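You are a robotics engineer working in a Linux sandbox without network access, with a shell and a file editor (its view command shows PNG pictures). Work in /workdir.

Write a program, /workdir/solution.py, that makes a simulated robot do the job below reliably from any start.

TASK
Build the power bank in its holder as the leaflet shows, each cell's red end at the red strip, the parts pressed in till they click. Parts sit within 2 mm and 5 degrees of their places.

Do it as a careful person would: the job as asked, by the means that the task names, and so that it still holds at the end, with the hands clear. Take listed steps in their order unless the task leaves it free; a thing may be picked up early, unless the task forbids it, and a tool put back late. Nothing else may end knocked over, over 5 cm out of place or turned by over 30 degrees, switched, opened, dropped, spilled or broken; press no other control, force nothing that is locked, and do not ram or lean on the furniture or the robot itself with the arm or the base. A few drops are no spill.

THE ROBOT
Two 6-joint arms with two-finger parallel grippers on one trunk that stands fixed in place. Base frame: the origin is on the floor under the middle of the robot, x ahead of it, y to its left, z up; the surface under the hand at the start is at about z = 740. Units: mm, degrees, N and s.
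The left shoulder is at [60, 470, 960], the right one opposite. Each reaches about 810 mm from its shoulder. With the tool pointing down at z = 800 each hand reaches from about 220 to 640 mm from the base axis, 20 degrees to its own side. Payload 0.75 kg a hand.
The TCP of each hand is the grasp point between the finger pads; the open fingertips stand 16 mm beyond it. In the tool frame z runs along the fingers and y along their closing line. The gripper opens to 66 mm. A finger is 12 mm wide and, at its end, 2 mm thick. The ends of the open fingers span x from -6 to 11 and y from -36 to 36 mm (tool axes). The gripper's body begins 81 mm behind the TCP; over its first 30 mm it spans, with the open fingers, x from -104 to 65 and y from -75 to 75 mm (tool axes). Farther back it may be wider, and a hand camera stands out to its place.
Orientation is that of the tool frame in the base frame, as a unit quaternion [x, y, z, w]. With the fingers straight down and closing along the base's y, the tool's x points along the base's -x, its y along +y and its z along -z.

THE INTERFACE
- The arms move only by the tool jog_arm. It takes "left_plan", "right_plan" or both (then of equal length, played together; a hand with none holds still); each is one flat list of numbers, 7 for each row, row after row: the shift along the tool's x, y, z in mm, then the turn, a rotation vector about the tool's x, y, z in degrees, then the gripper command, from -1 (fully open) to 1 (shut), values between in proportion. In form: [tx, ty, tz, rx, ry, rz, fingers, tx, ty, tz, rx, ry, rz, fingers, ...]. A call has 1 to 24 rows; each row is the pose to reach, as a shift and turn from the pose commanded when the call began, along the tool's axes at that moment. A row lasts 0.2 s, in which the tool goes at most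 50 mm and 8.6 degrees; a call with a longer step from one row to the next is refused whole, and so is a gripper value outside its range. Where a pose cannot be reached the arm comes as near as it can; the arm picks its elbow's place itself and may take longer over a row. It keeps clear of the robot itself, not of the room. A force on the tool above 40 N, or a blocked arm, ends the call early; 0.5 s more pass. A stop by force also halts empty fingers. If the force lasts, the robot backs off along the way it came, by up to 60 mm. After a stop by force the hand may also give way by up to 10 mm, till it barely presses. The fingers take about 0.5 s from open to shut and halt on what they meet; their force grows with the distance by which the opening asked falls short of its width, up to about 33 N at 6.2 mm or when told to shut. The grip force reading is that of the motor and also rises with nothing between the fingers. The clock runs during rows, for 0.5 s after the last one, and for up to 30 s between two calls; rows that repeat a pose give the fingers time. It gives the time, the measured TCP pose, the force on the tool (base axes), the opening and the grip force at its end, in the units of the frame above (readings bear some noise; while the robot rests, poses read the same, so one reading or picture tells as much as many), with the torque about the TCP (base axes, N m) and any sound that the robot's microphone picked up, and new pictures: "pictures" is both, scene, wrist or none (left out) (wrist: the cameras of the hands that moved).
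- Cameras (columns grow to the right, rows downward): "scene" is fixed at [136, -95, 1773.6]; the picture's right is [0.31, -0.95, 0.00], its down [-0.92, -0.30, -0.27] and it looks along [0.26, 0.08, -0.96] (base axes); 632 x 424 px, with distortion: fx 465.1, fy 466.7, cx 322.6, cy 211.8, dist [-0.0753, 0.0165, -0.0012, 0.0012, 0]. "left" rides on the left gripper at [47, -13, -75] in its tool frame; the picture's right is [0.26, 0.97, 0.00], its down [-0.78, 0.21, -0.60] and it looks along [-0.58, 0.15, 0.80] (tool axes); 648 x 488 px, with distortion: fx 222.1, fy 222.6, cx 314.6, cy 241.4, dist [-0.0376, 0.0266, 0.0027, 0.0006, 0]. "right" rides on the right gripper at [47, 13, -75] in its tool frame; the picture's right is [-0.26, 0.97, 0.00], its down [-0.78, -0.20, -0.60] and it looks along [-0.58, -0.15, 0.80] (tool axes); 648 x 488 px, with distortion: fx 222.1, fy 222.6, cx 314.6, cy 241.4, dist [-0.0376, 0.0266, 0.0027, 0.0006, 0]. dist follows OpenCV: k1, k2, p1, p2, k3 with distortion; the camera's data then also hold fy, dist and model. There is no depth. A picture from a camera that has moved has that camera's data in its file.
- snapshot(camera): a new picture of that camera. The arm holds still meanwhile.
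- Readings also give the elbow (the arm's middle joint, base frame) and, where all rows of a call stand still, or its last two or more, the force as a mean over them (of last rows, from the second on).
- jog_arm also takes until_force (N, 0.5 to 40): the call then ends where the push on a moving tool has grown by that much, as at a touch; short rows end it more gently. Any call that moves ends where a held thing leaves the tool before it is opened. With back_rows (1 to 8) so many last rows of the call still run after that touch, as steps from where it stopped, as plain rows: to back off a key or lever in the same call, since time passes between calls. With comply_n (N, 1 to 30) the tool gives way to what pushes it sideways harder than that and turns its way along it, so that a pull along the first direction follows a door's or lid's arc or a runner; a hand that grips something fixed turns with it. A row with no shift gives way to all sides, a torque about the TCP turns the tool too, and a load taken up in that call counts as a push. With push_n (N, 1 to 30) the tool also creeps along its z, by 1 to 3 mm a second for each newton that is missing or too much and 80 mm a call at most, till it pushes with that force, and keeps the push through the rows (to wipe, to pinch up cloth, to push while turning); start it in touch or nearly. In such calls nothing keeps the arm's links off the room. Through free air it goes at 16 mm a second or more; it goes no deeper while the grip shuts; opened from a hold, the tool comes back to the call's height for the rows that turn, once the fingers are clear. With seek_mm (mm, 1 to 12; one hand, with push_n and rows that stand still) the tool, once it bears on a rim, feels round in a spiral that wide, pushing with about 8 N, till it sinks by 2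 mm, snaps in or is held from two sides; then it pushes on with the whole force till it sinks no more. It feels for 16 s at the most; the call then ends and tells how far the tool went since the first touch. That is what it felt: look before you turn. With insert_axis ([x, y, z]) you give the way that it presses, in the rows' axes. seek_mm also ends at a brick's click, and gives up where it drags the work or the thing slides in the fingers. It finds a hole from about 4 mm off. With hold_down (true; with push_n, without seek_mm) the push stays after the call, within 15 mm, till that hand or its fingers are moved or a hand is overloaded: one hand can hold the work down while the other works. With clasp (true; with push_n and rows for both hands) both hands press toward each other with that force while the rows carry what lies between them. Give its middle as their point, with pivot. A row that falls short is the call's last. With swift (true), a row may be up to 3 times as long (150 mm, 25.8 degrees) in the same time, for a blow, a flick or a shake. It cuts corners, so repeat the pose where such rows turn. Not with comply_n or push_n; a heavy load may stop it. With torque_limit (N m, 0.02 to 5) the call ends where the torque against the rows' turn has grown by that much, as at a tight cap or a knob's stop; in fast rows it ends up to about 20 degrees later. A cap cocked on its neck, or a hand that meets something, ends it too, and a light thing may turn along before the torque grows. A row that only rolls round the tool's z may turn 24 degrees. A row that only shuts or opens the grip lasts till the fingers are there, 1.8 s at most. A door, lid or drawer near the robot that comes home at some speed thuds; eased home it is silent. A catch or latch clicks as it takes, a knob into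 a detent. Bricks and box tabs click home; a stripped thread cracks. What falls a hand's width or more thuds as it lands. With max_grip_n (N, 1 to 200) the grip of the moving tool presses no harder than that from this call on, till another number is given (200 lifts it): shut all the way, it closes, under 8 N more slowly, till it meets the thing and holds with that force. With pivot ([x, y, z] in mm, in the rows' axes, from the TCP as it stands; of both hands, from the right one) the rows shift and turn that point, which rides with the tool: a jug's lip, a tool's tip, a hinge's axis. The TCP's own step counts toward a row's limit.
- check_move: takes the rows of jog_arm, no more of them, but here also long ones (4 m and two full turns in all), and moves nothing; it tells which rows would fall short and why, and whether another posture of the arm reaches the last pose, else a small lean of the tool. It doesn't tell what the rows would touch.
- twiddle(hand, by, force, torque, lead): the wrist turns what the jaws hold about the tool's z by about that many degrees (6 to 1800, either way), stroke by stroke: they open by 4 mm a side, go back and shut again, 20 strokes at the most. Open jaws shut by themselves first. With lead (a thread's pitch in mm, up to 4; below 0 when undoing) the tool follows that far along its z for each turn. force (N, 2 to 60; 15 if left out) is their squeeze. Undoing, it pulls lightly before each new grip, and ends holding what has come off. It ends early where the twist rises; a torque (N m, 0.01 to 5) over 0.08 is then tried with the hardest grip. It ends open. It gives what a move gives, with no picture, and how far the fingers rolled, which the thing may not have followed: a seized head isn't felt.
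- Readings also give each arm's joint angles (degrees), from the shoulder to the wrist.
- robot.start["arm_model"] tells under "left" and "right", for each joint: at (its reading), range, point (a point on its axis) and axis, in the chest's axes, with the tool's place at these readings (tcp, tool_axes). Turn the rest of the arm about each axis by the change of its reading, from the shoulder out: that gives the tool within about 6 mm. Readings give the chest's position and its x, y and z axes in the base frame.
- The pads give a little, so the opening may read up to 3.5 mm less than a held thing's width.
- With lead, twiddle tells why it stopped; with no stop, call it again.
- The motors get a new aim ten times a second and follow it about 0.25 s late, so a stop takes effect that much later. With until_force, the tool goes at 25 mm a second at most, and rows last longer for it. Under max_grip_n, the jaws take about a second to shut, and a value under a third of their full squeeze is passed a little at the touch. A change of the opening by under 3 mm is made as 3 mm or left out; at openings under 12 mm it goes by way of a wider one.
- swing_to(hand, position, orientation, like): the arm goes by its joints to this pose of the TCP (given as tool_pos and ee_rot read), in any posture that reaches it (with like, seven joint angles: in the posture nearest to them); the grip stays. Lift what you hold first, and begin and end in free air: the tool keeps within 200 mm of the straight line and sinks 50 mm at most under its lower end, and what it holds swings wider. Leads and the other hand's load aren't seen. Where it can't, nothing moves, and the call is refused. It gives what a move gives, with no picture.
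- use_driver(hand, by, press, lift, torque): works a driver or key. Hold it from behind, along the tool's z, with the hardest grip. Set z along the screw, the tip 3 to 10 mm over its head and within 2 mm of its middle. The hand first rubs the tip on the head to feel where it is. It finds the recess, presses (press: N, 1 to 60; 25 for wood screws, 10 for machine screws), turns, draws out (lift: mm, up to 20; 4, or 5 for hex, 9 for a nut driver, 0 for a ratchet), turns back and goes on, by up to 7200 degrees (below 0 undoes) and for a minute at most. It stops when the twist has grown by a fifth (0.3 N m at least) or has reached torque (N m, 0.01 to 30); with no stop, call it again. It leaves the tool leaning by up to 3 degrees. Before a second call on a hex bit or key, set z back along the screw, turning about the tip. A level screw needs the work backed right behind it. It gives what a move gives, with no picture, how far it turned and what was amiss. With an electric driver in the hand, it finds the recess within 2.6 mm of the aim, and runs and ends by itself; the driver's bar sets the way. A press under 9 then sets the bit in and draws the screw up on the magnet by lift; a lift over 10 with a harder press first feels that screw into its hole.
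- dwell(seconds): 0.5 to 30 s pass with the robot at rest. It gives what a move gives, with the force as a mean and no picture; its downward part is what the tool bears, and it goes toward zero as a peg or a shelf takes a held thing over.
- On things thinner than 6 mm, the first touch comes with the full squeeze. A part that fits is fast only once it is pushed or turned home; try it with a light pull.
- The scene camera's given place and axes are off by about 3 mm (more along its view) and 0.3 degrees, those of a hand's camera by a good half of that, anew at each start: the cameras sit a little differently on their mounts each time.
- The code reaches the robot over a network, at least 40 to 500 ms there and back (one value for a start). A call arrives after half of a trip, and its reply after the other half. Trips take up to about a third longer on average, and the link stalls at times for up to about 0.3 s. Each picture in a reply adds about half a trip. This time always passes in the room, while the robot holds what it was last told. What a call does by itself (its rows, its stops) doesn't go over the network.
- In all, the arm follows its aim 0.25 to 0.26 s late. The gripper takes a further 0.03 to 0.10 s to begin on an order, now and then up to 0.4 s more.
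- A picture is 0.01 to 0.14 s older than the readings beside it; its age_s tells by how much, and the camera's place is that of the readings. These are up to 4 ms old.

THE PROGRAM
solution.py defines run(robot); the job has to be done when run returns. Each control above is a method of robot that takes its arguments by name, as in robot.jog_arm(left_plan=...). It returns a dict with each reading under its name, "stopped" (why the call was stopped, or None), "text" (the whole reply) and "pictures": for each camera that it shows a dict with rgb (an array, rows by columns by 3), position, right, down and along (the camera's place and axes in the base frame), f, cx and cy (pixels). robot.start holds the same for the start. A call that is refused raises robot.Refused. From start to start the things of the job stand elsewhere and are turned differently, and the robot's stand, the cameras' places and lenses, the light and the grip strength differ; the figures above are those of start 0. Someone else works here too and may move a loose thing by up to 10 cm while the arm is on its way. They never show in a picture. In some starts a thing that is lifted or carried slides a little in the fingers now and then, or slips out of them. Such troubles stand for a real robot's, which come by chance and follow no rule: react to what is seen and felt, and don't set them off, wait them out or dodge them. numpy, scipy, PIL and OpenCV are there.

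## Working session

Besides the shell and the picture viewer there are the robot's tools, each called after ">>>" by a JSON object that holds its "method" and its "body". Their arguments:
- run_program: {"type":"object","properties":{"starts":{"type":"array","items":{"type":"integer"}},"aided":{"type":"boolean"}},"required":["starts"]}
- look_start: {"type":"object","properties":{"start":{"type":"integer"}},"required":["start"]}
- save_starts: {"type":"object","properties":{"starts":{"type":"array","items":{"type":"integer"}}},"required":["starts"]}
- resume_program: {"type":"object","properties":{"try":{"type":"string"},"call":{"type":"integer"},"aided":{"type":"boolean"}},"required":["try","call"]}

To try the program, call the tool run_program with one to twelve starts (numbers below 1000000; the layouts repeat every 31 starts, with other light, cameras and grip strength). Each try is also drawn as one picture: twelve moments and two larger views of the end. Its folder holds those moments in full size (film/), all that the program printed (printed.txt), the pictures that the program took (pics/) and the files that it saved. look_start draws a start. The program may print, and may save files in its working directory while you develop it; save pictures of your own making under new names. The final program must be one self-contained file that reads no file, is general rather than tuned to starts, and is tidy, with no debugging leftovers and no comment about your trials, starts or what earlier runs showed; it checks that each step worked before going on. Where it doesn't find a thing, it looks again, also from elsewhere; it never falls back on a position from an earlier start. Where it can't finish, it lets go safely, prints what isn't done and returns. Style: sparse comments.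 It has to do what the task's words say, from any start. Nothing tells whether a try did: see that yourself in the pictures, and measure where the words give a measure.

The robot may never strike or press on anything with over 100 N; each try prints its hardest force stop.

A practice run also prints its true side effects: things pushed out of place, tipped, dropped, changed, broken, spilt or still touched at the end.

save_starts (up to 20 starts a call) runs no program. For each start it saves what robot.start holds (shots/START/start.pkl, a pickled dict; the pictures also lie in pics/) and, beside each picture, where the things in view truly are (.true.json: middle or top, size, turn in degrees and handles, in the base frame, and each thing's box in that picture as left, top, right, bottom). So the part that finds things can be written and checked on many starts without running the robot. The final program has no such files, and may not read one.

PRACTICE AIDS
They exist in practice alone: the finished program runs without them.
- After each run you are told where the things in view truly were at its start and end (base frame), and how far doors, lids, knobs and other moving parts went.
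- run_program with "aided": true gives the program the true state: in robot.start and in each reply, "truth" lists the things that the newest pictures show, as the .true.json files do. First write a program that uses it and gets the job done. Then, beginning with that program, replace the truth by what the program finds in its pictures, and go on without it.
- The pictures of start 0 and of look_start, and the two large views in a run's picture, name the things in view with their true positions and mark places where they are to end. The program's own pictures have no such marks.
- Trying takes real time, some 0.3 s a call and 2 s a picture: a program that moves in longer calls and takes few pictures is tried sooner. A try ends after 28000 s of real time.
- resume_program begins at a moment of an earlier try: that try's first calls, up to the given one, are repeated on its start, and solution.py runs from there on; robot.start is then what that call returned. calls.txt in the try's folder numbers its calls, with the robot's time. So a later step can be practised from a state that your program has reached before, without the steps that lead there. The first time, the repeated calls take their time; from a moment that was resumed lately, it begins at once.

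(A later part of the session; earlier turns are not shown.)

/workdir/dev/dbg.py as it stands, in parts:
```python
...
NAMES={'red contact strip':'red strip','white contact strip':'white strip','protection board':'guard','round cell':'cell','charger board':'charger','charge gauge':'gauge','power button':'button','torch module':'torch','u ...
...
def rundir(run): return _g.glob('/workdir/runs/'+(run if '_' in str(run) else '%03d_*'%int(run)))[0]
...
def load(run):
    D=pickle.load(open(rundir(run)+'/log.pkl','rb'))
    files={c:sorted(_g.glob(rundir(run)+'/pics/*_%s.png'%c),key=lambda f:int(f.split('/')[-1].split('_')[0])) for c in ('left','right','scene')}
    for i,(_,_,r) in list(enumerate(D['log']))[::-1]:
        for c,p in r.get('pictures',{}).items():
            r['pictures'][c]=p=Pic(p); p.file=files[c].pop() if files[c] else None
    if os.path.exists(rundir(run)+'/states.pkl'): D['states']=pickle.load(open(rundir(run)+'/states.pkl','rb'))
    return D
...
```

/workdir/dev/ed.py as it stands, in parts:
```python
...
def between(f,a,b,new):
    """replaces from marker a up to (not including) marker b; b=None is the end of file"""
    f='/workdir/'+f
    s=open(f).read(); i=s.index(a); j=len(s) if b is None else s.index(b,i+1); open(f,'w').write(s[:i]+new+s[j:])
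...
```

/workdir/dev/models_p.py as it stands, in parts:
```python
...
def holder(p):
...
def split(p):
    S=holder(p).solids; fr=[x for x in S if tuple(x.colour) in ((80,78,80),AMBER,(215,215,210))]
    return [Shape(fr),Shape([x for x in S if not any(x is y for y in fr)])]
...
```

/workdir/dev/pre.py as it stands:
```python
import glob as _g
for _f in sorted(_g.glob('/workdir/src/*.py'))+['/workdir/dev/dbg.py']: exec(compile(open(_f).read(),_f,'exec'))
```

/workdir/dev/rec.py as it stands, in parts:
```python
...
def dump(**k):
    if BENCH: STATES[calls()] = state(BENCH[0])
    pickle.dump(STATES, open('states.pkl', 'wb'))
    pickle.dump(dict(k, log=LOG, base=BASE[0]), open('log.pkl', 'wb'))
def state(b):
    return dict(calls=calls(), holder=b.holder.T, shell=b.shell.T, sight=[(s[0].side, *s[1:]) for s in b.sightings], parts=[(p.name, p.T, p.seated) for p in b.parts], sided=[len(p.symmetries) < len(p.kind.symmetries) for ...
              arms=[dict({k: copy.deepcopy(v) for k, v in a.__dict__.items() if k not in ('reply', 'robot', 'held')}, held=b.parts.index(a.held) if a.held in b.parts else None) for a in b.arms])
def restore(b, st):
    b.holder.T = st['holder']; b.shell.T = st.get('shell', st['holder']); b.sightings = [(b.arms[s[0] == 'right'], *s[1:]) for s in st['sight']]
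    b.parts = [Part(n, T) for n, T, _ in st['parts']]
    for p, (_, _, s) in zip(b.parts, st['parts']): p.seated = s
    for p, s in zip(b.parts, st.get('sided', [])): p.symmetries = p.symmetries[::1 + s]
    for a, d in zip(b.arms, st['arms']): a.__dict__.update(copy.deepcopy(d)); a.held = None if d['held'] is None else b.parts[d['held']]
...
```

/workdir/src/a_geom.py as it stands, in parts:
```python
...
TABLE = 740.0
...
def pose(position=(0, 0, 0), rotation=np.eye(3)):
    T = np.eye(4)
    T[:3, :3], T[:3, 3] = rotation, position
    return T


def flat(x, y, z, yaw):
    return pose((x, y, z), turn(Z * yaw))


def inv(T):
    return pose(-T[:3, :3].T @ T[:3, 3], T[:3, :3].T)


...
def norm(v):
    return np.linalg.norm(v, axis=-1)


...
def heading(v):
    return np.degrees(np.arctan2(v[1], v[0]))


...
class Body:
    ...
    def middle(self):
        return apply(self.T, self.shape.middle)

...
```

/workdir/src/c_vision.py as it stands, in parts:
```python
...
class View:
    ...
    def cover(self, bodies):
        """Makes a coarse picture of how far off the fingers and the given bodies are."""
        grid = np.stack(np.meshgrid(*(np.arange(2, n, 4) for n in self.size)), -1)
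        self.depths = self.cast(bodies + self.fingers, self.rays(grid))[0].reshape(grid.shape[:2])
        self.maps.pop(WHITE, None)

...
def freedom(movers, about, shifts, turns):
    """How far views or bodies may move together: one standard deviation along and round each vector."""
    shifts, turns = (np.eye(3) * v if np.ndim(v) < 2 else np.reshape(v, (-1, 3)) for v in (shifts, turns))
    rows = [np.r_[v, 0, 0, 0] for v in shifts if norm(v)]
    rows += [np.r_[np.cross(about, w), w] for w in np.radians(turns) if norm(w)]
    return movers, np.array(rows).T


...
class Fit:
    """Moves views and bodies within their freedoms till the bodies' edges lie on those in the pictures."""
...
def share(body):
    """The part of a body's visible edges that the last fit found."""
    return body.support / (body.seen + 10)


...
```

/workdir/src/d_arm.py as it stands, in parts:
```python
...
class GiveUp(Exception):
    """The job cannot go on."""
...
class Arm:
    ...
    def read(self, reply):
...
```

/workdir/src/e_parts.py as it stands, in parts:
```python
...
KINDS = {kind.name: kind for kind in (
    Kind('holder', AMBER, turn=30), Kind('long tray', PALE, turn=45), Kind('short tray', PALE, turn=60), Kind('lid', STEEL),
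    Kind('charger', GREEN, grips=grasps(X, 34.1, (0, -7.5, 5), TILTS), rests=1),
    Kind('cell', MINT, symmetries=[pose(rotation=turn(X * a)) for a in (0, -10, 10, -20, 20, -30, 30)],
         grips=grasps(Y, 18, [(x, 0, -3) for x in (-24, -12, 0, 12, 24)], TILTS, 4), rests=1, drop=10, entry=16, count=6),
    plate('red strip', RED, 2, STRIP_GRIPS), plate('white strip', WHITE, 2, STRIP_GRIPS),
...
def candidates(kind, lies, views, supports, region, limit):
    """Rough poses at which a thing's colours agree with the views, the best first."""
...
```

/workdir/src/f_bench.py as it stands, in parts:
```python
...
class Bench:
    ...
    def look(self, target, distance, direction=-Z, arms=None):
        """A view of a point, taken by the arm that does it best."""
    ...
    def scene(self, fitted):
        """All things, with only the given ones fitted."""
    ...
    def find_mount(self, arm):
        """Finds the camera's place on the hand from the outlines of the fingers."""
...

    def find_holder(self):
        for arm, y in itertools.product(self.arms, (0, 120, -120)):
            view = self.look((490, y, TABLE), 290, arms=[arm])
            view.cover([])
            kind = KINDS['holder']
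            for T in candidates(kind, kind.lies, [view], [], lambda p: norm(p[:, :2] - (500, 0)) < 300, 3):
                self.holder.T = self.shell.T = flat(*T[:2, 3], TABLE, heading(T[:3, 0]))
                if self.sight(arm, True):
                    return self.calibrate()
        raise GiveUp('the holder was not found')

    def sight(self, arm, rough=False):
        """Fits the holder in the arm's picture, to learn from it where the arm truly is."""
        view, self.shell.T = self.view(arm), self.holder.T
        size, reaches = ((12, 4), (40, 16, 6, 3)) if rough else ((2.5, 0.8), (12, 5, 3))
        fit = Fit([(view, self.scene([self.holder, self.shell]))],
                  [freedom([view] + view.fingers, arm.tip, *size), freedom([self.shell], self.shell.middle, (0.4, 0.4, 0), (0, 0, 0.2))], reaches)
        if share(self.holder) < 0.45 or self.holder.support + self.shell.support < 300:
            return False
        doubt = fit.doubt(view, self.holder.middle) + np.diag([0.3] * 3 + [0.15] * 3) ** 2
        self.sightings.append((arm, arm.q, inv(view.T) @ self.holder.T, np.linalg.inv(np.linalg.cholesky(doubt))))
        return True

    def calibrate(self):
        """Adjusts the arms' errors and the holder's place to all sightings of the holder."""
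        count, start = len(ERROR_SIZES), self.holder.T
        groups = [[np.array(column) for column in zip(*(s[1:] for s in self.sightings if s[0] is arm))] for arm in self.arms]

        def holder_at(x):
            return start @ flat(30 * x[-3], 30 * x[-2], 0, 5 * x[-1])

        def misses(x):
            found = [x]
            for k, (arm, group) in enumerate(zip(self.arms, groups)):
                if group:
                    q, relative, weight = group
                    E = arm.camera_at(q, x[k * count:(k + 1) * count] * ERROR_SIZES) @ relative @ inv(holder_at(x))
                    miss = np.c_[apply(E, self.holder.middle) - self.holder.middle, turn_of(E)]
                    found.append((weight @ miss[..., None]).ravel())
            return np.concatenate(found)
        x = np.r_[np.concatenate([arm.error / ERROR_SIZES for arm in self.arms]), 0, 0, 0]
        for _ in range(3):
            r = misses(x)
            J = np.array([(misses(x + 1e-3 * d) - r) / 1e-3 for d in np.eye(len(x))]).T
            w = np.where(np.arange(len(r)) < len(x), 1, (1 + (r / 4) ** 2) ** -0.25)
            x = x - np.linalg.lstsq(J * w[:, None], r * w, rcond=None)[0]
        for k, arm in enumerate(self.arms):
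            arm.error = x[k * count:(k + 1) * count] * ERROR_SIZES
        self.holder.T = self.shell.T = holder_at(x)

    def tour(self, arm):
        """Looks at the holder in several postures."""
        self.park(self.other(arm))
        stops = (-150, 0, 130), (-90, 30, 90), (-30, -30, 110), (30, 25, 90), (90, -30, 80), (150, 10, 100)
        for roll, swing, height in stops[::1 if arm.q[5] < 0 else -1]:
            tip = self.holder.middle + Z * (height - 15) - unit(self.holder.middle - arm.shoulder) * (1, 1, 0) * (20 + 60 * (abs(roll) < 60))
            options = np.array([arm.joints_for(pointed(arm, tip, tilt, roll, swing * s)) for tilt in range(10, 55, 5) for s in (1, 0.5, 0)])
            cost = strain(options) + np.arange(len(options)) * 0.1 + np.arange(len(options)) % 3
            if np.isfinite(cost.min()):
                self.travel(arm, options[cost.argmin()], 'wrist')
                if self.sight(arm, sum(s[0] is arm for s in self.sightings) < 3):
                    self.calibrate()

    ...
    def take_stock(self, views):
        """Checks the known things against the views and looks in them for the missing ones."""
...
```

View /tmp/v.png

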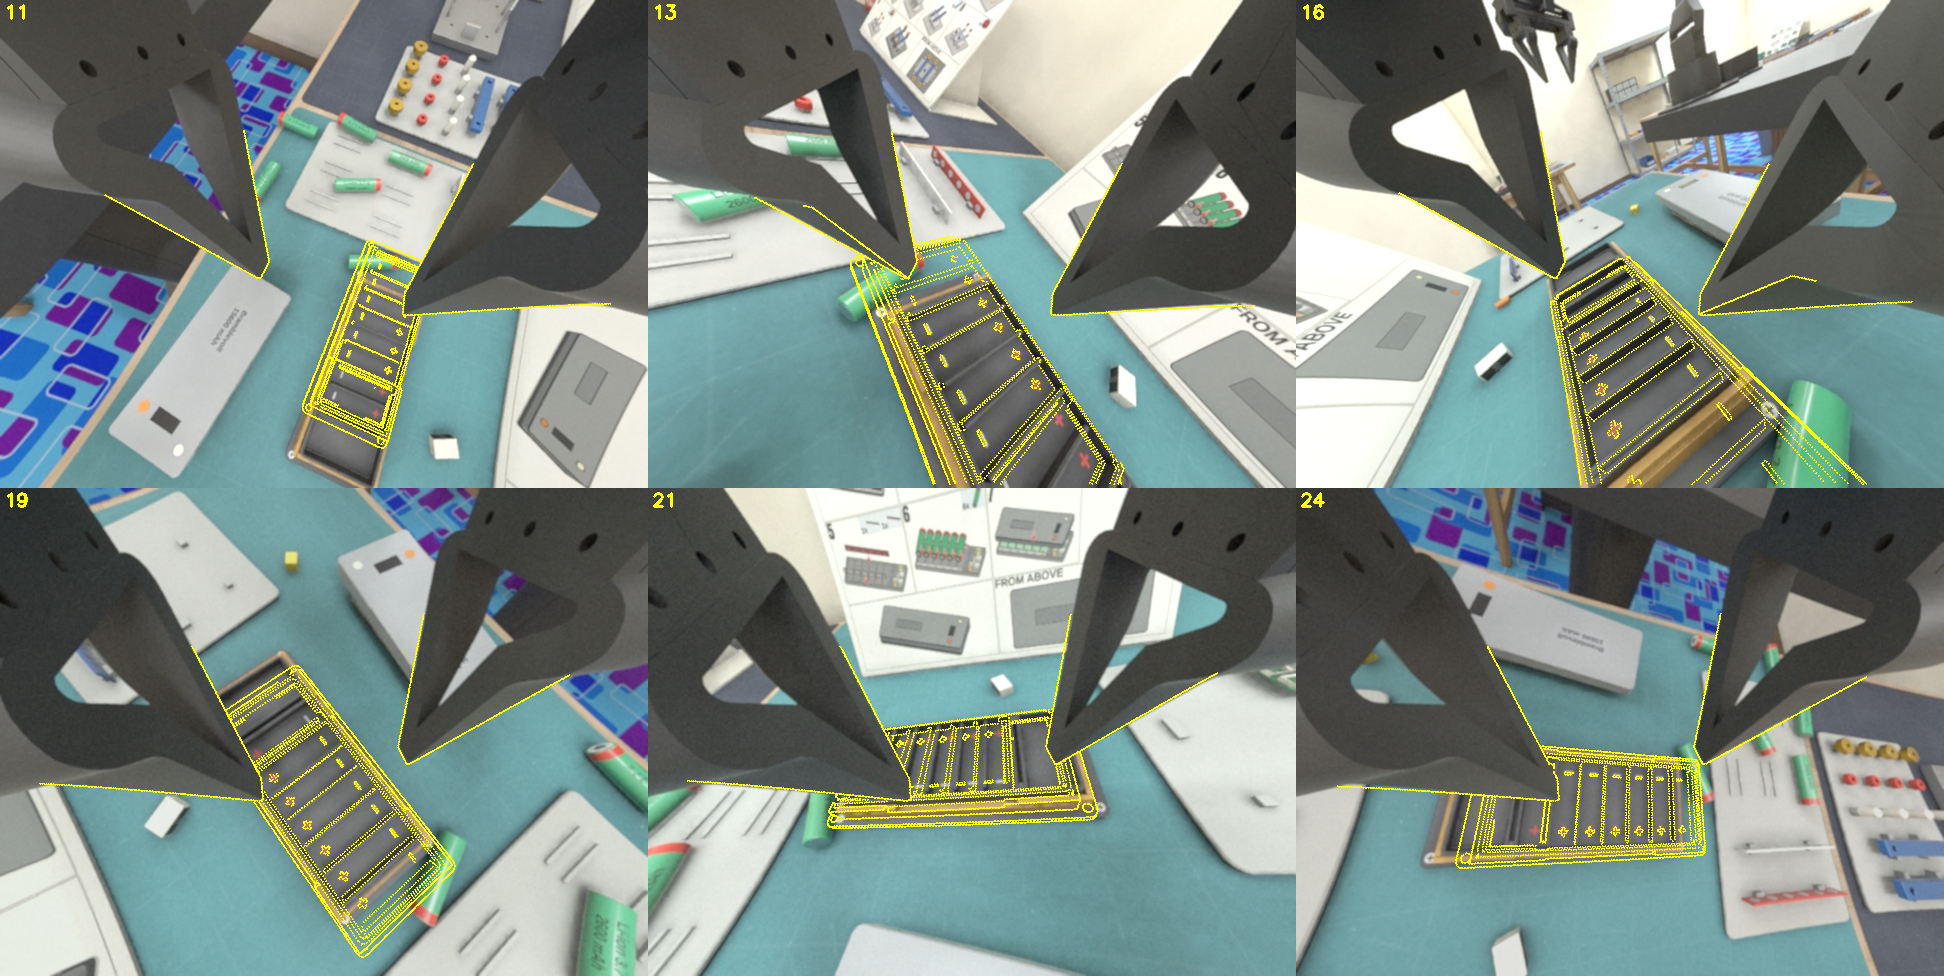

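```bash
cd /workdir && ./e <<'EOF'
between(F,"    def find_holder","    def calibrate",'''    def find_holder(self):
        for arm, y in itertools.product(self.arms, (0, 120, -120)):
            view = self.look((490, y, TABLE), 290, arms=[arm])
            view.cover([])
            kind = KINDS['holder']
            places = candidates(kind, kind.lies, [view], [], lambda p: norm(p[:, :2] - (500, 0)) < 300, 3)
            if self.sight(arm, [flat(*T[:2, 3], TABLE, heading(T[:3, 0])) for T in places]):
                self.holder.T = view.T @ self.sightings[0][2]
                self.holder.T = flat(*self.holder.T[:2, 3], TABLE, heading(self.holder.T[:3, 0]))
                return self.calibrate()
        raise GiveUp('the holder was not found')

    def sight(self, arm, guesses=None):
        """Fits the holder in the arm's picture, to learn from it where the arm truly is."""
        view, place, fits = self.view(arm), self.holder.T, []
        starts = {mover: mover.T for mover in [view] + view.fingers}
        size, reaches = ((2.5, 0.8), (12, 5, 3)) if guesses is None else ((10, 3), (30, 12, 6, 3))
        for T in [place] if guesses is None else [G @ pose(Y * bays * 22) for G in guesses for bays in range(-2, 3)]:
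            self.holder.T = self.shell.T = T
            fit = Fit([(view, self.scene([self.holder, self.shell]))],
                      [freedom(list(starts), arm.tip, *size), freedom([self.shell], self.shell.middle, (0.4, 0.4, 0), (0, 0, 0.2))], reaches)
            if share(self.holder) > 0.5 and self.holder.support + self.shell.support > 300:
                doubt = fit.doubt(view, self.holder.middle) + np.diag([0.3] * 3 + [0.15] * 3) ** 2
                fits.append((share(self.holder) + share(self.shell), inv(view.T) @ T, np.linalg.inv(np.linalg.cholesky(doubt))))
            for mover, mover.T in starts.items():
                pass
        self.holder.T = self.shell.T = place
        if fits:
            self.sightings.append((arm, arm.q, *max(fits, key=lambda fit: fit[0])[1:]))
        return bool(fits)

''')
sub(F,"""            for mover, mover.T in starts.items():
                pass
""","""            for mover, start in starts.items():
                mover.T = start
""")
sub(F,"if self.sight(arm, sum(s[0] is arm for s in self.sightings) < 3):","if self.sight(arm, [self.holder.T] if sum(s[0] is arm for s in self.sightings) < 3 else None):")
EOF
cat > dev/offl.py <<'EOF'
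exec(open('/workdir/dev/pre.py').read())
def offline(run, survey=True, cache=True):
    """replays the opening of a logged run"""
    D=load(run); L=[(i,r) for i,(n,k,r) in enumerate(D['log']) if i and r.get('pictures')]
    b=Bench(type('R',(),dict(start=D['log'][0][2],Refused=KeyError))); it=iter(L)
    def nxt(*a,**k):
        i,r=next(it)
        for A in b.arms: A.read(r)
        b.at=i; return next(A for A in b.arms if A.side in r['pictures'])
    first=next(int(l.split()[0]) for l in open(rundir(run)+'/trace.txt') if 'STOCK' in l)
    idx=[i for i,r in L if i<=first]
    g=globals(); old=g['send']; g['send']=nxt
    b.look=lambda *a,**k:b.view(nxt())
    f='/tmp/cal_%s.pkl'%rundir(run).split('/')[-1]
    if cache and os.path.exists(f):
        restore(b,pickle.load(open(f,'rb')))
        for _ in idx[:-8]: nxt()
    else:
        for A in b.arms: b.find_mount(A)
        b.find_holder()
        while b.at<idx[-9]:
            A=nxt()
            if b.sight(A,[b.holder.T] if sum(s[0] is A for s in b.sightings)<3 else None): b.calibrate()
        pickle.dump(state(b),open(f,'wb'))
    g['send']=old; b.views=[b.look() for _ in range(8)]
    T={}
    for n,k,r in D['log'][:first+1]:
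        for t in r.get('truth',[]):
            if t['name'] in NAMES and not any(n==NAMES[t['name']] and norm(c-t['centre'])<5 for n,c in T.values()): T[len(T)]=(NAMES[t['name']],np.array(t['centre']))
            if t['name']=='lower shell': b.off=b.holder.T[:3,3]+(0,0,22)-t['centre']
    b.truth=[(n,c+b.off) for n,c in T.values()]
    return b
def judge(b):
    miss=[(n,c.round()) for n,c in b.truth if not any(p.name==n and norm(p.middle-c)<16 for p in b.parts)]
    false=[(p.name,round(p.score,2),p.middle.round()) for p in b.parts if 'tray' not in p.name and not any(p.name==n and norm(p.middle-c)<16 for n,c in b.truth)]
    err=[p.middle-c for p in b.parts for n,c in b.truth if p.name==n and norm(p.middle-c)<16]
    return 'off',b.off.round(1),'n',len(b.sightings),'miss',*miss,'false',*false,'trays',sum('tray' in p.name for p in b.parts),'low',*[(p.name,round(p.score,2)) for p in b.parts if p.score<.75],'err',np.abs(err).max(0).round()
if __name__=='__main__' and sys.argv[0].endswith('offl.py'):
    for d in sorted(sum([_g.glob('/workdir/runs/'+a+'*') for a in sys.argv[1:]],[])):
        t=time.time(); b=offline(d.split('/')[-1]); t1=time.time(); b.take_stock(b.views); print(d[-11:],*judge(b),'t %.0f %.0f'%(t1-t,time.time()-t1),flush=True)
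EOF
export OMP_NUM_THREADS=1 OPENBLAS_NUM_THREADS=1; (python dev/offl.py 051_start3 051_start0 051_start1 > /tmp/o1.txt 2>&1 &) ; python dev/offl.py 051_start5 051_start6 051_start8 2>&1 | tail; sleep 20; tail /tmp/o1.txt
```

```text
/051_start5 off [-4.1 -3.6  0. ] n 13 miss ('guard', array([ 500., -126.,  754.])) false trays 2 low ('charger', np.float64(0.62)) err [3. 2. 5.] t 6 60
/051_start6 off [ 2.8 -5.7  0. ] n 13 miss ('guard', array([ 614., -226.,  754.])) false trays 2 low ('charger', np.float64(0.68)) err [1. 5. 4.] t 6 58
/051_start8 off [ 2.9 -7.3  0. ] n 13 miss ('guard', array([ 598., -261.,  754.])) ('cell', array([337., 244., 752.])) ('charger', array([ 564., -342.,  759.])) false trays 2 low err [5. 3. 3.] t 5 59
/051_start0 off [-2.3  7.2  0. ] n 13 miss false trays 2 low ('charger', np.float64(0.73)) ('guard', np.float64(0.6)) err [ 4. 12.  4.] t 6 65
/051_start1 off [4.4 6.1 0. ] n 13 miss ('cell', array([326., 294., 749.])) ('cell', array([574., 254., 755.])) ('charger', array([ 522., -327.,  759.])) false trays 2 low ('guard', np.float64(0.67)) err [10.  4.  4.] t 6 64
/051_start3 off [ 2.1 -9.   0. ] n 13 miss ('guard', array([ 630., -239.,  754.])) ('charger', array([ 611., -324.,  759.])) ('gauge', array([646., -83., 745.])) false ('gauge', np.float64(0.58), array([ 650., -351.,  738.])) trays 2 low ('gauge', np.float64(0.58)) err [5. 5. 4.] t 5 47
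```

```bash
cd /workdir && ls && wc -l src/* dev/* && cat mk e
```

```text
dev
e
mk
pics
runs
shots
solution.py
src
start0
v
   183 src/a_geom.py
    98 src/b_models.py
   318 src/c_vision.py
   214 src/d_arm.py
   187 src/e_parts.py
   289 src/f_bench.py
   141 src/g_plan.py
   324 src/h_hands.py
   144 src/i_lid.py
   110 src/j_job.py
    60 dev/base0.py
     3 dev/build.py
    20 dev/cam0.py
    96 dev/dbg.py
    31 dev/e1.py
    29 dev/e2.py
    21 dev/e3.py
    16 dev/e4.py
    34 dev/e5.py
    13 dev/e6.py
    17 dev/e7.py
     8 dev/ed.py
    62 dev/models_p.py
    12 dev/mont.py
    40 dev/offl.py
    13 dev/orth.py
     2 dev/pre.py
     6 dev/r1.py
    10 dev/r2.py
     5 dev/r3.py
    12 dev/r4.py
    36 dev/rec.py
    73 dev/trace.py
    26 dev/x.py
  2653 total
#!/bin/bash
# mk runner "cfg dict"
cd /workdir; echo "CFG=dict($2)" > /tmp/cfg.py; python dev/build.py dev/rec.py dev/trace.py /tmp/cfg.py dev/$1.py; python -c "import solution"
#!/bin/bash
(cat /workdir/dev/ed.py; cat) | python -
```

```bash
cd /workdir && cat src/a_geom.py src/b_models.py
```

```text
"""Builds the power bank in its holder with two soft arms, guided by the hand cameras."""
import contextlib
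import functools
import itertools

import cv2
import numpy as np
from scipy.spatial import ConvexHull
from scipy.spatial.transform import Rotation

TABLE = 740.0
X, Y, Z = np.eye(3)


# ---------------------------------------------------------------- poses

def turn(vector):
    """Rotation matrix of a rotation vector in degrees."""
    return cv2.Rodrigues(np.radians(np.asarray(vector, float)))[0]


def turn_of(matrix):
    return Rotation.from_matrix(matrix[..., :3, :3]).as_rotvec(degrees=True)


def pose(position=(0, 0, 0), rotation=np.eye(3)):
    T = np.eye(4)
    T[:3, :3], T[:3, 3] = rotation, position
    return T


def flat(x, y, z, yaw):
    return pose((x, y, z), turn(Z * yaw))


def inv(T):
    return pose(-T[:3, :3].T @ T[:3, 3], T[:3, :3].T)


def apply(T, points):
    """One pose applied to many points, or many poses to one point."""
    return np.asarray(points, float) @ np.swapaxes(T[..., :3, :3], -1, -2) + T[..., :3, 3]


def turned(T, vector, about):
    R = turn(vector)
    return pose(about - R @ about, R) @ T


def shifted(T, shift):
    return pose(shift) @ T


def screw(twist):
    """Rigid motion of a twist (shift at the origin, turn in radians)."""
    v, w = twist[:3], twist[3:]
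    a = np.linalg.norm(w) + 1e-9
    wv = np.cross(w, v)
    shift = v + wv * 2 * (np.sin(a / 2) / a) ** 2 + np.cross(w, wv) * ((a - np.sin(a)) / a ** 3 if a > 1e-3 else 1 / 6)
    return pose(shift, cv2.Rodrigues(w)[0])


def norm(v):
    return np.linalg.norm(v, axis=-1)


def unit(v):
    return v / (norm(v)[..., None] + 1e-12)


def heading(v):
    return np.degrees(np.arctan2(v[1], v[0]))


def wrap(angle):
    return (angle + 180) % 360 - 180


def angle_between(a, b):
    return np.degrees(np.arccos(np.clip(unit(a) @ unit(b), -1, 1)))


def gap(A, B):
    """Distance and angle between two poses."""
    return norm(A[:3, 3] - B[:3, 3]), norm(turn_of(inv(A) @ B))


def blend(A, B, u):
    return pose(A[:3, 3] + u * (B[:3, 3] - A[:3, 3]), A[:3, :3] @ turn(u * turn_of(inv(A) @ B)))


# ---------------------------------------------------------------- shapes

class Solid:
    """A convex piece of a thing. Quiet pieces hide what is behind them but give no edges."""

    def __init__(self, points, colour, quiet=False):
        self.points, self.colour, self.quiet = np.asarray(points, float), colour, quiet
        self.hull = hull = ConvexHull(self.points)
        same = np.abs(hull.equations[:, None] - hull.equations).max(2) < 1e-5
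        first, face = np.unique(same.argmax(1), return_inverse=True)
        self.normals, self.offsets = hull.equations[first, :3], hull.equations[first, 3]
        self.edges = [(*np.delete(hull.simplices[i], k), face[i], face[j])
                      for i, row in enumerate(hull.neighbors) for k, j in enumerate(row) if i < j and face[i] != face[j]]


def prism(outline, z0, z1, colour, frame=np.eye(4), quiet=False):
    return Solid(apply(frame, [(x, y, z) for z in (z0, z1) for x, y in outline]), colour, quiet)


def box(x0, x1, y0, y1, z0, z1, colour, quiet=False):
    return prism([(x0, y0), (x1, y0), (x1, y1), (x0, y1)], z0, z1, colour, quiet=quiet)


def circle(x, y, radius, n=20):
    a = np.arange(n) * 2 * np.pi / n
    return np.c_[x + radius * np.cos(a), y + radius * np.sin(a)]


def rounded(half_x, half_y, radius):
    a = np.radians((np.arange(4)[:, None] * 90 + np.linspace(0, 90, 5)).ravel())
    sx, sy = np.repeat([1, -1, -1, 1], 5), np.repeat([1, 1, -1, -1], 5)
    return np.c_[sx * (half_x - radius) + radius * np.cos(a), sy * (half_y - radius) + radius * np.sin(a)]


def rim(x, y, half_x, half_y, wall, z0, z1, colour):
    """Four walls round an opening."""
    a, b = half_x + wall, half_y + wall
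    return [box(x + s * half_x, x + s * a, y - b, y + b, z0, z1, colour) for s in (-1, 1)] + \
           [box(x - half_x, x + half_x, y + s * half_y, y + s * b, z0, z1, colour) for s in (-1, 1)]


class Shape:
    def __init__(self, solids, grain=5):
        self.solids = solids
        self.planes = np.vstack([np.c_[s.normals, s.offsets] for s in solids])
        self.first_plane = np.cumsum([0] + [len(s.offsets) for s in solids])[:-1]
        self.skin = np.unique(np.vstack([np.linspace(s.points[a], s.points[b], int(norm(s.points[a] - s.points[b]) / grain) + 2)
                                         for s in solids for a, b, _, _ in s.edges]).round(1), axis=0)
        self.points = np.vstack([s.points for s in solids])
        self.first = np.cumsum([0] + [len(s.points) for s in solids])[:-1]
        self.low, self.high = self.points.min(0), self.points.max(0)
        self.middle, self.radius = (self.low + self.high) / 2, norm(self.high - self.low) / 2
        rows = []
        for k, s in enumerate(solids):
            for a, b, f, g in [] if s.quiet else s.edges:
                n = int(norm(s.points[a] - s.points[b]) / 8) + 1
                rows += [(k, self.first[k] + a, self.first[k] + b, i / n, (i + 1) / n, *s.normals[f], *s.normals[g])
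                         for i in range(n)]
        rows = np.array(rows).reshape(-1, 11)
        self.owner, self.ends = rows[:, 0].astype(int), rows[:, 1:3].astype(int)
        self.span, self.n1, self.n2 = rows[:, 3:5], rows[:, 5:8], rows[:, 8:]
        a, b = self.points[self.ends[:, 0]], self.points[self.ends[:, 1]]
        self.a, self.b = a + (b - a) * self.span[:, :1], a + (b - a) * self.span[:, 1:]
        self.sharp = (self.n1 * self.n2).sum(1) < 0.85

    def distances(self, points):
        """How far each point is from the shape, below zero inside."""
        return np.maximum.reduceat(points @ self.planes[:, :3].T + self.planes[:, 3], self.first_plane, axis=1).min(1)


class Body:
    """A shape at a pose. Only fitted bodies give edges to a fit."""

    def __init__(self, shape, T, fitted=True):
        self.shape, self.T, self.fitted = shape, T, fitted
        self.support = self.seen = 0

    @property
    def middle(self):
        return apply(self.T, self.shape.middle)

    def distance(self, points, far):
        s, p = self.shape, apply(inv(self.T), points)
        return s.distances(p[((p > s.low - far) & (p < s.high + far)).all(1)]).min(initial=far)


def clearance(these, those, far=6.0):
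    least = far
    for a, b in itertools.product(these, those):
        if norm(a.middle - b.middle) < a.shape.radius + b.shape.radius + far:
            least = min(least, a.distance(apply(b.T, b.shape.skin), far), b.distance(apply(a.T, a.shape.skin), far))
    return least


# ---------------------------------------------------------------- the things of the job

MAT, PALE, BLACK, AMBER, INK = (78, 130, 133), (180, 179, 172), (66, 65, 65), (165, 120, 60), (35, 36, 36)
GREEN, CREAM, STEEL, BLUE, RED = (70, 115, 78), (215, 208, 185), (178, 178, 179), (60, 78, 145), (210, 82, 72)
MINT, YELLOW, ORANGE, WHITE = (82, 172, 120), (215, 200, 70), (215, 130, 65), (230, 229, 222)
MIRROR, CHIP, GOLD = (110, 140, 140), (80, 78, 80), (190, 160, 100)
SIDEWAYS = pose(rotation=turn(Y * 90))
SIDES = (-1, 1)
FLOOR = 18.0
BAYS = 75.7 - 22 * np.arange(6)
SLOT, POCKET = -49.05, -70.6
SOCKETS = {'torch': (26.0, -3.83, 5.3, 6.3), 'gauge': (0.0, 7.6, 13.3, 5.75), 'button': (-24.85, 7.09, 4.8, 4.8)}


def holder_shape():
    """The origin is on the table, and the charger's pocket lies toward -y."""
    s = [prism(rounded(49.5, 109.4, 5.6), 0, 4.9, BLACK), box(-43.5, 43.5, -96.1, 96.1, 4.9, 15.5, AMBER)]
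    for a in SIDES:
        s.append(box(-40, 40, a * 92.8, a * 96.1, 15.5, 20.8, AMBER))
        for b in SIDES:
            s += [prism(circle(a * 42.8, b * 103.35, 3.2, 12), 4.9, 5, WHITE), box(a * 40, a * 43.5, b * 46, b * 96.1, 15.5, 20.8, AMBER)]
    return Shape(s)


def shell_shape():
    outline = rounded(38.8, 91.7, 4.5)
    s = [prism(outline, 15.5, FLOOR, BLACK), box(-30.3, 30.3, SLOT - 1.8, SLOT + 1.8, FLOOR, FLOOR + 0.1, INK)]
    for a in SIDES:
        s += [prism([p for p in outline if a * p[0] > 35.6] + [(a * 35.56, b * 91.3) for b in SIDES], FLOOR, 25.2, BLACK),
              prism([(b * x, a * y) for b in SIDES for x, y in ((35.56, 88.5), (35.56, 91.3), (34.3, 91.7))], FLOOR, 25.2, BLACK),
              box(a * 35.56, a * 36.5, -86.4, 86.4, 25.2, 27.6, BLACK), box(-33.7, 33.7, a * 88.5, a * 89.2, 25.2, 27.6, BLACK),
              box(-35.56, 35.56, SLOT + a * 1.8, SLOT + a * 4.4, FLOOR, 26.2, BLACK),
              box(a * 30.3, a * 35.56, SLOT - 1.8, SLOT + 1.8, FLOOR, 26.2, BLACK),
              box(a * 33.2, a * 34.7, POCKET - 16.8, POCKET + 16.4, FLOOR, 19.9, BLACK)]
        s += [box(a * 15, a * 33.2, POCKET - 0.2 + b * 15.15, POCKET - 0.2 + b * 16.6, FLOOR, 19.9, BLACK) for b in SIDES]
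    for y in BAYS:
        s += [box(20.35, 27.35, y - 1, y + 1, FLOOR, FLOOR + 0.05, RED), box(22.85, 24.85, y - 3.5, y + 3.5, FLOOR, FLOOR + 0.06, RED),
              box(-24.75, -23, y - 3.55, y + 3.55, FLOOR, FLOOR + 0.05, PALE), box(-32.6, 32.6, y + 9.5, y + 12.5, FLOOR, 26.2, BLACK)]
    return Shape(s)


def charger_shape():
    s = [box(-32.85, 32.85, -14.8, 14.8, 0, 2.5, GREEN), box(-28.65, -21.25, -11.55, -4.15, 2.5, 5.5, CHIP)]
    s += [box(a * 4.72, a * 17.07, -14.2, -0.68, 2.5, 7.7, STEEL) for a in SIDES]
    return Shape(s + [wall for socket in SOCKETS.values() for wall in rim(*socket, 1.22, 2.5, 4.2, CREAM)])


def guard_shape():
    return Shape([box(-30, 30, -1.4, 1.4, 0, 17, BLUE)] +
                 [box(x - 2.55, x + 2.55, -1.5, 1.5, 10.6, 15.5, CHIP) for x in (-18, -9, 9, 18)] +
                 [box(x - 1.1, x + 1.1, -1.5, 1.5, 1.6, 5.6, GOLD) for x in range(-12, 13, 6)])


def strip_shape(colour):
    return Shape([box(-65, 65, -1, 1, 0, 17, colour)] +
                 [prism(circle(x, 9, 4.5, 12), -1.2, 1.2, STEEL, pose(rotation=turn(X * 90))) for x in range(-55, 56, 22)])


def cell_shape():
    return Shape([prism(circle(0, 0, radius, n), a, b, colour, SIDEWAYS) for radius, n, a, b, colour in (
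        (9, 24, -32.4, 24.6, MINT), (9, 24, 24.6, 32, RED), (7.4, 16, -32.5, -32.4, MIRROR), (7, 16, 32, 32.1, PALE))])


def lid_shape():
    return Shape([prism(rounded(39, 92, 5.3), 0, 13, STEEL), prism(circle(-25.1, -63.9, 5, 16), 13, 13.1, ORANGE),
                  prism(circle(26.3, -75, 4.1, 16), 13, 13.1, WHITE), box(-13, 13, -69.3, -57.5, 13, 13.1, INK)])


def tray_shape(half_x, blocks):
    """A tray with its rails and stands, each given by its middle, half size and top."""
    return Shape([prism(rounded(half_x - 0.3, 84.7, 7), 0, 6, PALE)] +
                 [box(x - a, x + a, y - b, y + b, 6, top, PALE, True) for x, y, a, b, top in blocks])


def finger_shape(side):
    """One finger in the tool's frame when the gripper is shut."""
    def section(z, x0, x1, y0, y1):
        return [(x, side * y, z) for x in (x0, x1) for y in (y0, y1)]
    middle, knee = section(-38, -21.75, 18.5, 5.45, 25.55), section(-58, -27, 27, 7.6, 37.6)
    return Shape([Solid(section(16, -2.2, 7.7, 0, 1.9) + middle, INK),
                  Solid(middle + section(-49, -27, 27, 6.8, 36.8) + knee, INK, True),
                  Solid(section(-58, -19, 19, 7.6, 40) + section(-85, -19, 19, 9, 40), INK, True)], 2.5)


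SHAPES = {'holder': holder_shape(), 'shell': shell_shape(), 'charger': charger_shape(), 'guard': guard_shape(), 'cell': cell_shape(), 'lid': lid_shape(),
          'long tray': tray_shape(150, [(x, y + s * 8, 23, 1.3, 9) for x in (-104, -6) for y in (-54, 0, 54) for s in SIDES] +
                                  [(x + s * 3.2, y, 2, 5, 12) for x in (72, 118) for y in (-44, 44) for s in SIDES]),
          'short tray': tray_shape(100, [(73.5 + s * 3.8, y, 2, 5, 12) for y in (16, 55.5) for s in SIDES] +
                                   [(0, 54, 10.5, 4.3, 11), (-60, -25, 4, 4.8, 11), (-66, 45, 3, 3, 11), (46, -48, 24, 10, 15)]),
          'red strip': strip_shape(RED), 'white strip': strip_shape(WHITE),
          'gauge': Shape([box(-13, 13, -5.4, 5.4, 0, 16, WHITE), box(-12.2, 12.2, -4.9, 4.9, 16, 16.1, INK)]),
          'torch': Shape([box(-5, 5, -5.95, 5.95, 0, 13.75, YELLOW), prism(circle(0, 0, 4, 16), 13.75, 14, MIRROR)]),
          'button': Shape([Solid([(*c, z) for r, z in ((4, 0), (4.5, 0.5), (4.5, 16.5), (4, 17)) for c in circle(0, 0, r)], ORANGE)])}
FINGERS = [finger_shape(side) for side in SIDES]
PALM = Shape([box(-40, 40, -75, 75, -150, -81, INK, True), box(-104, 0, -28, 28, -140, -81, INK, True),
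              box(30, 65, -32, 32, -110, -68, INK, True), box(-40, 40, -45, 45, -235, -150, INK, True)], 12)
```

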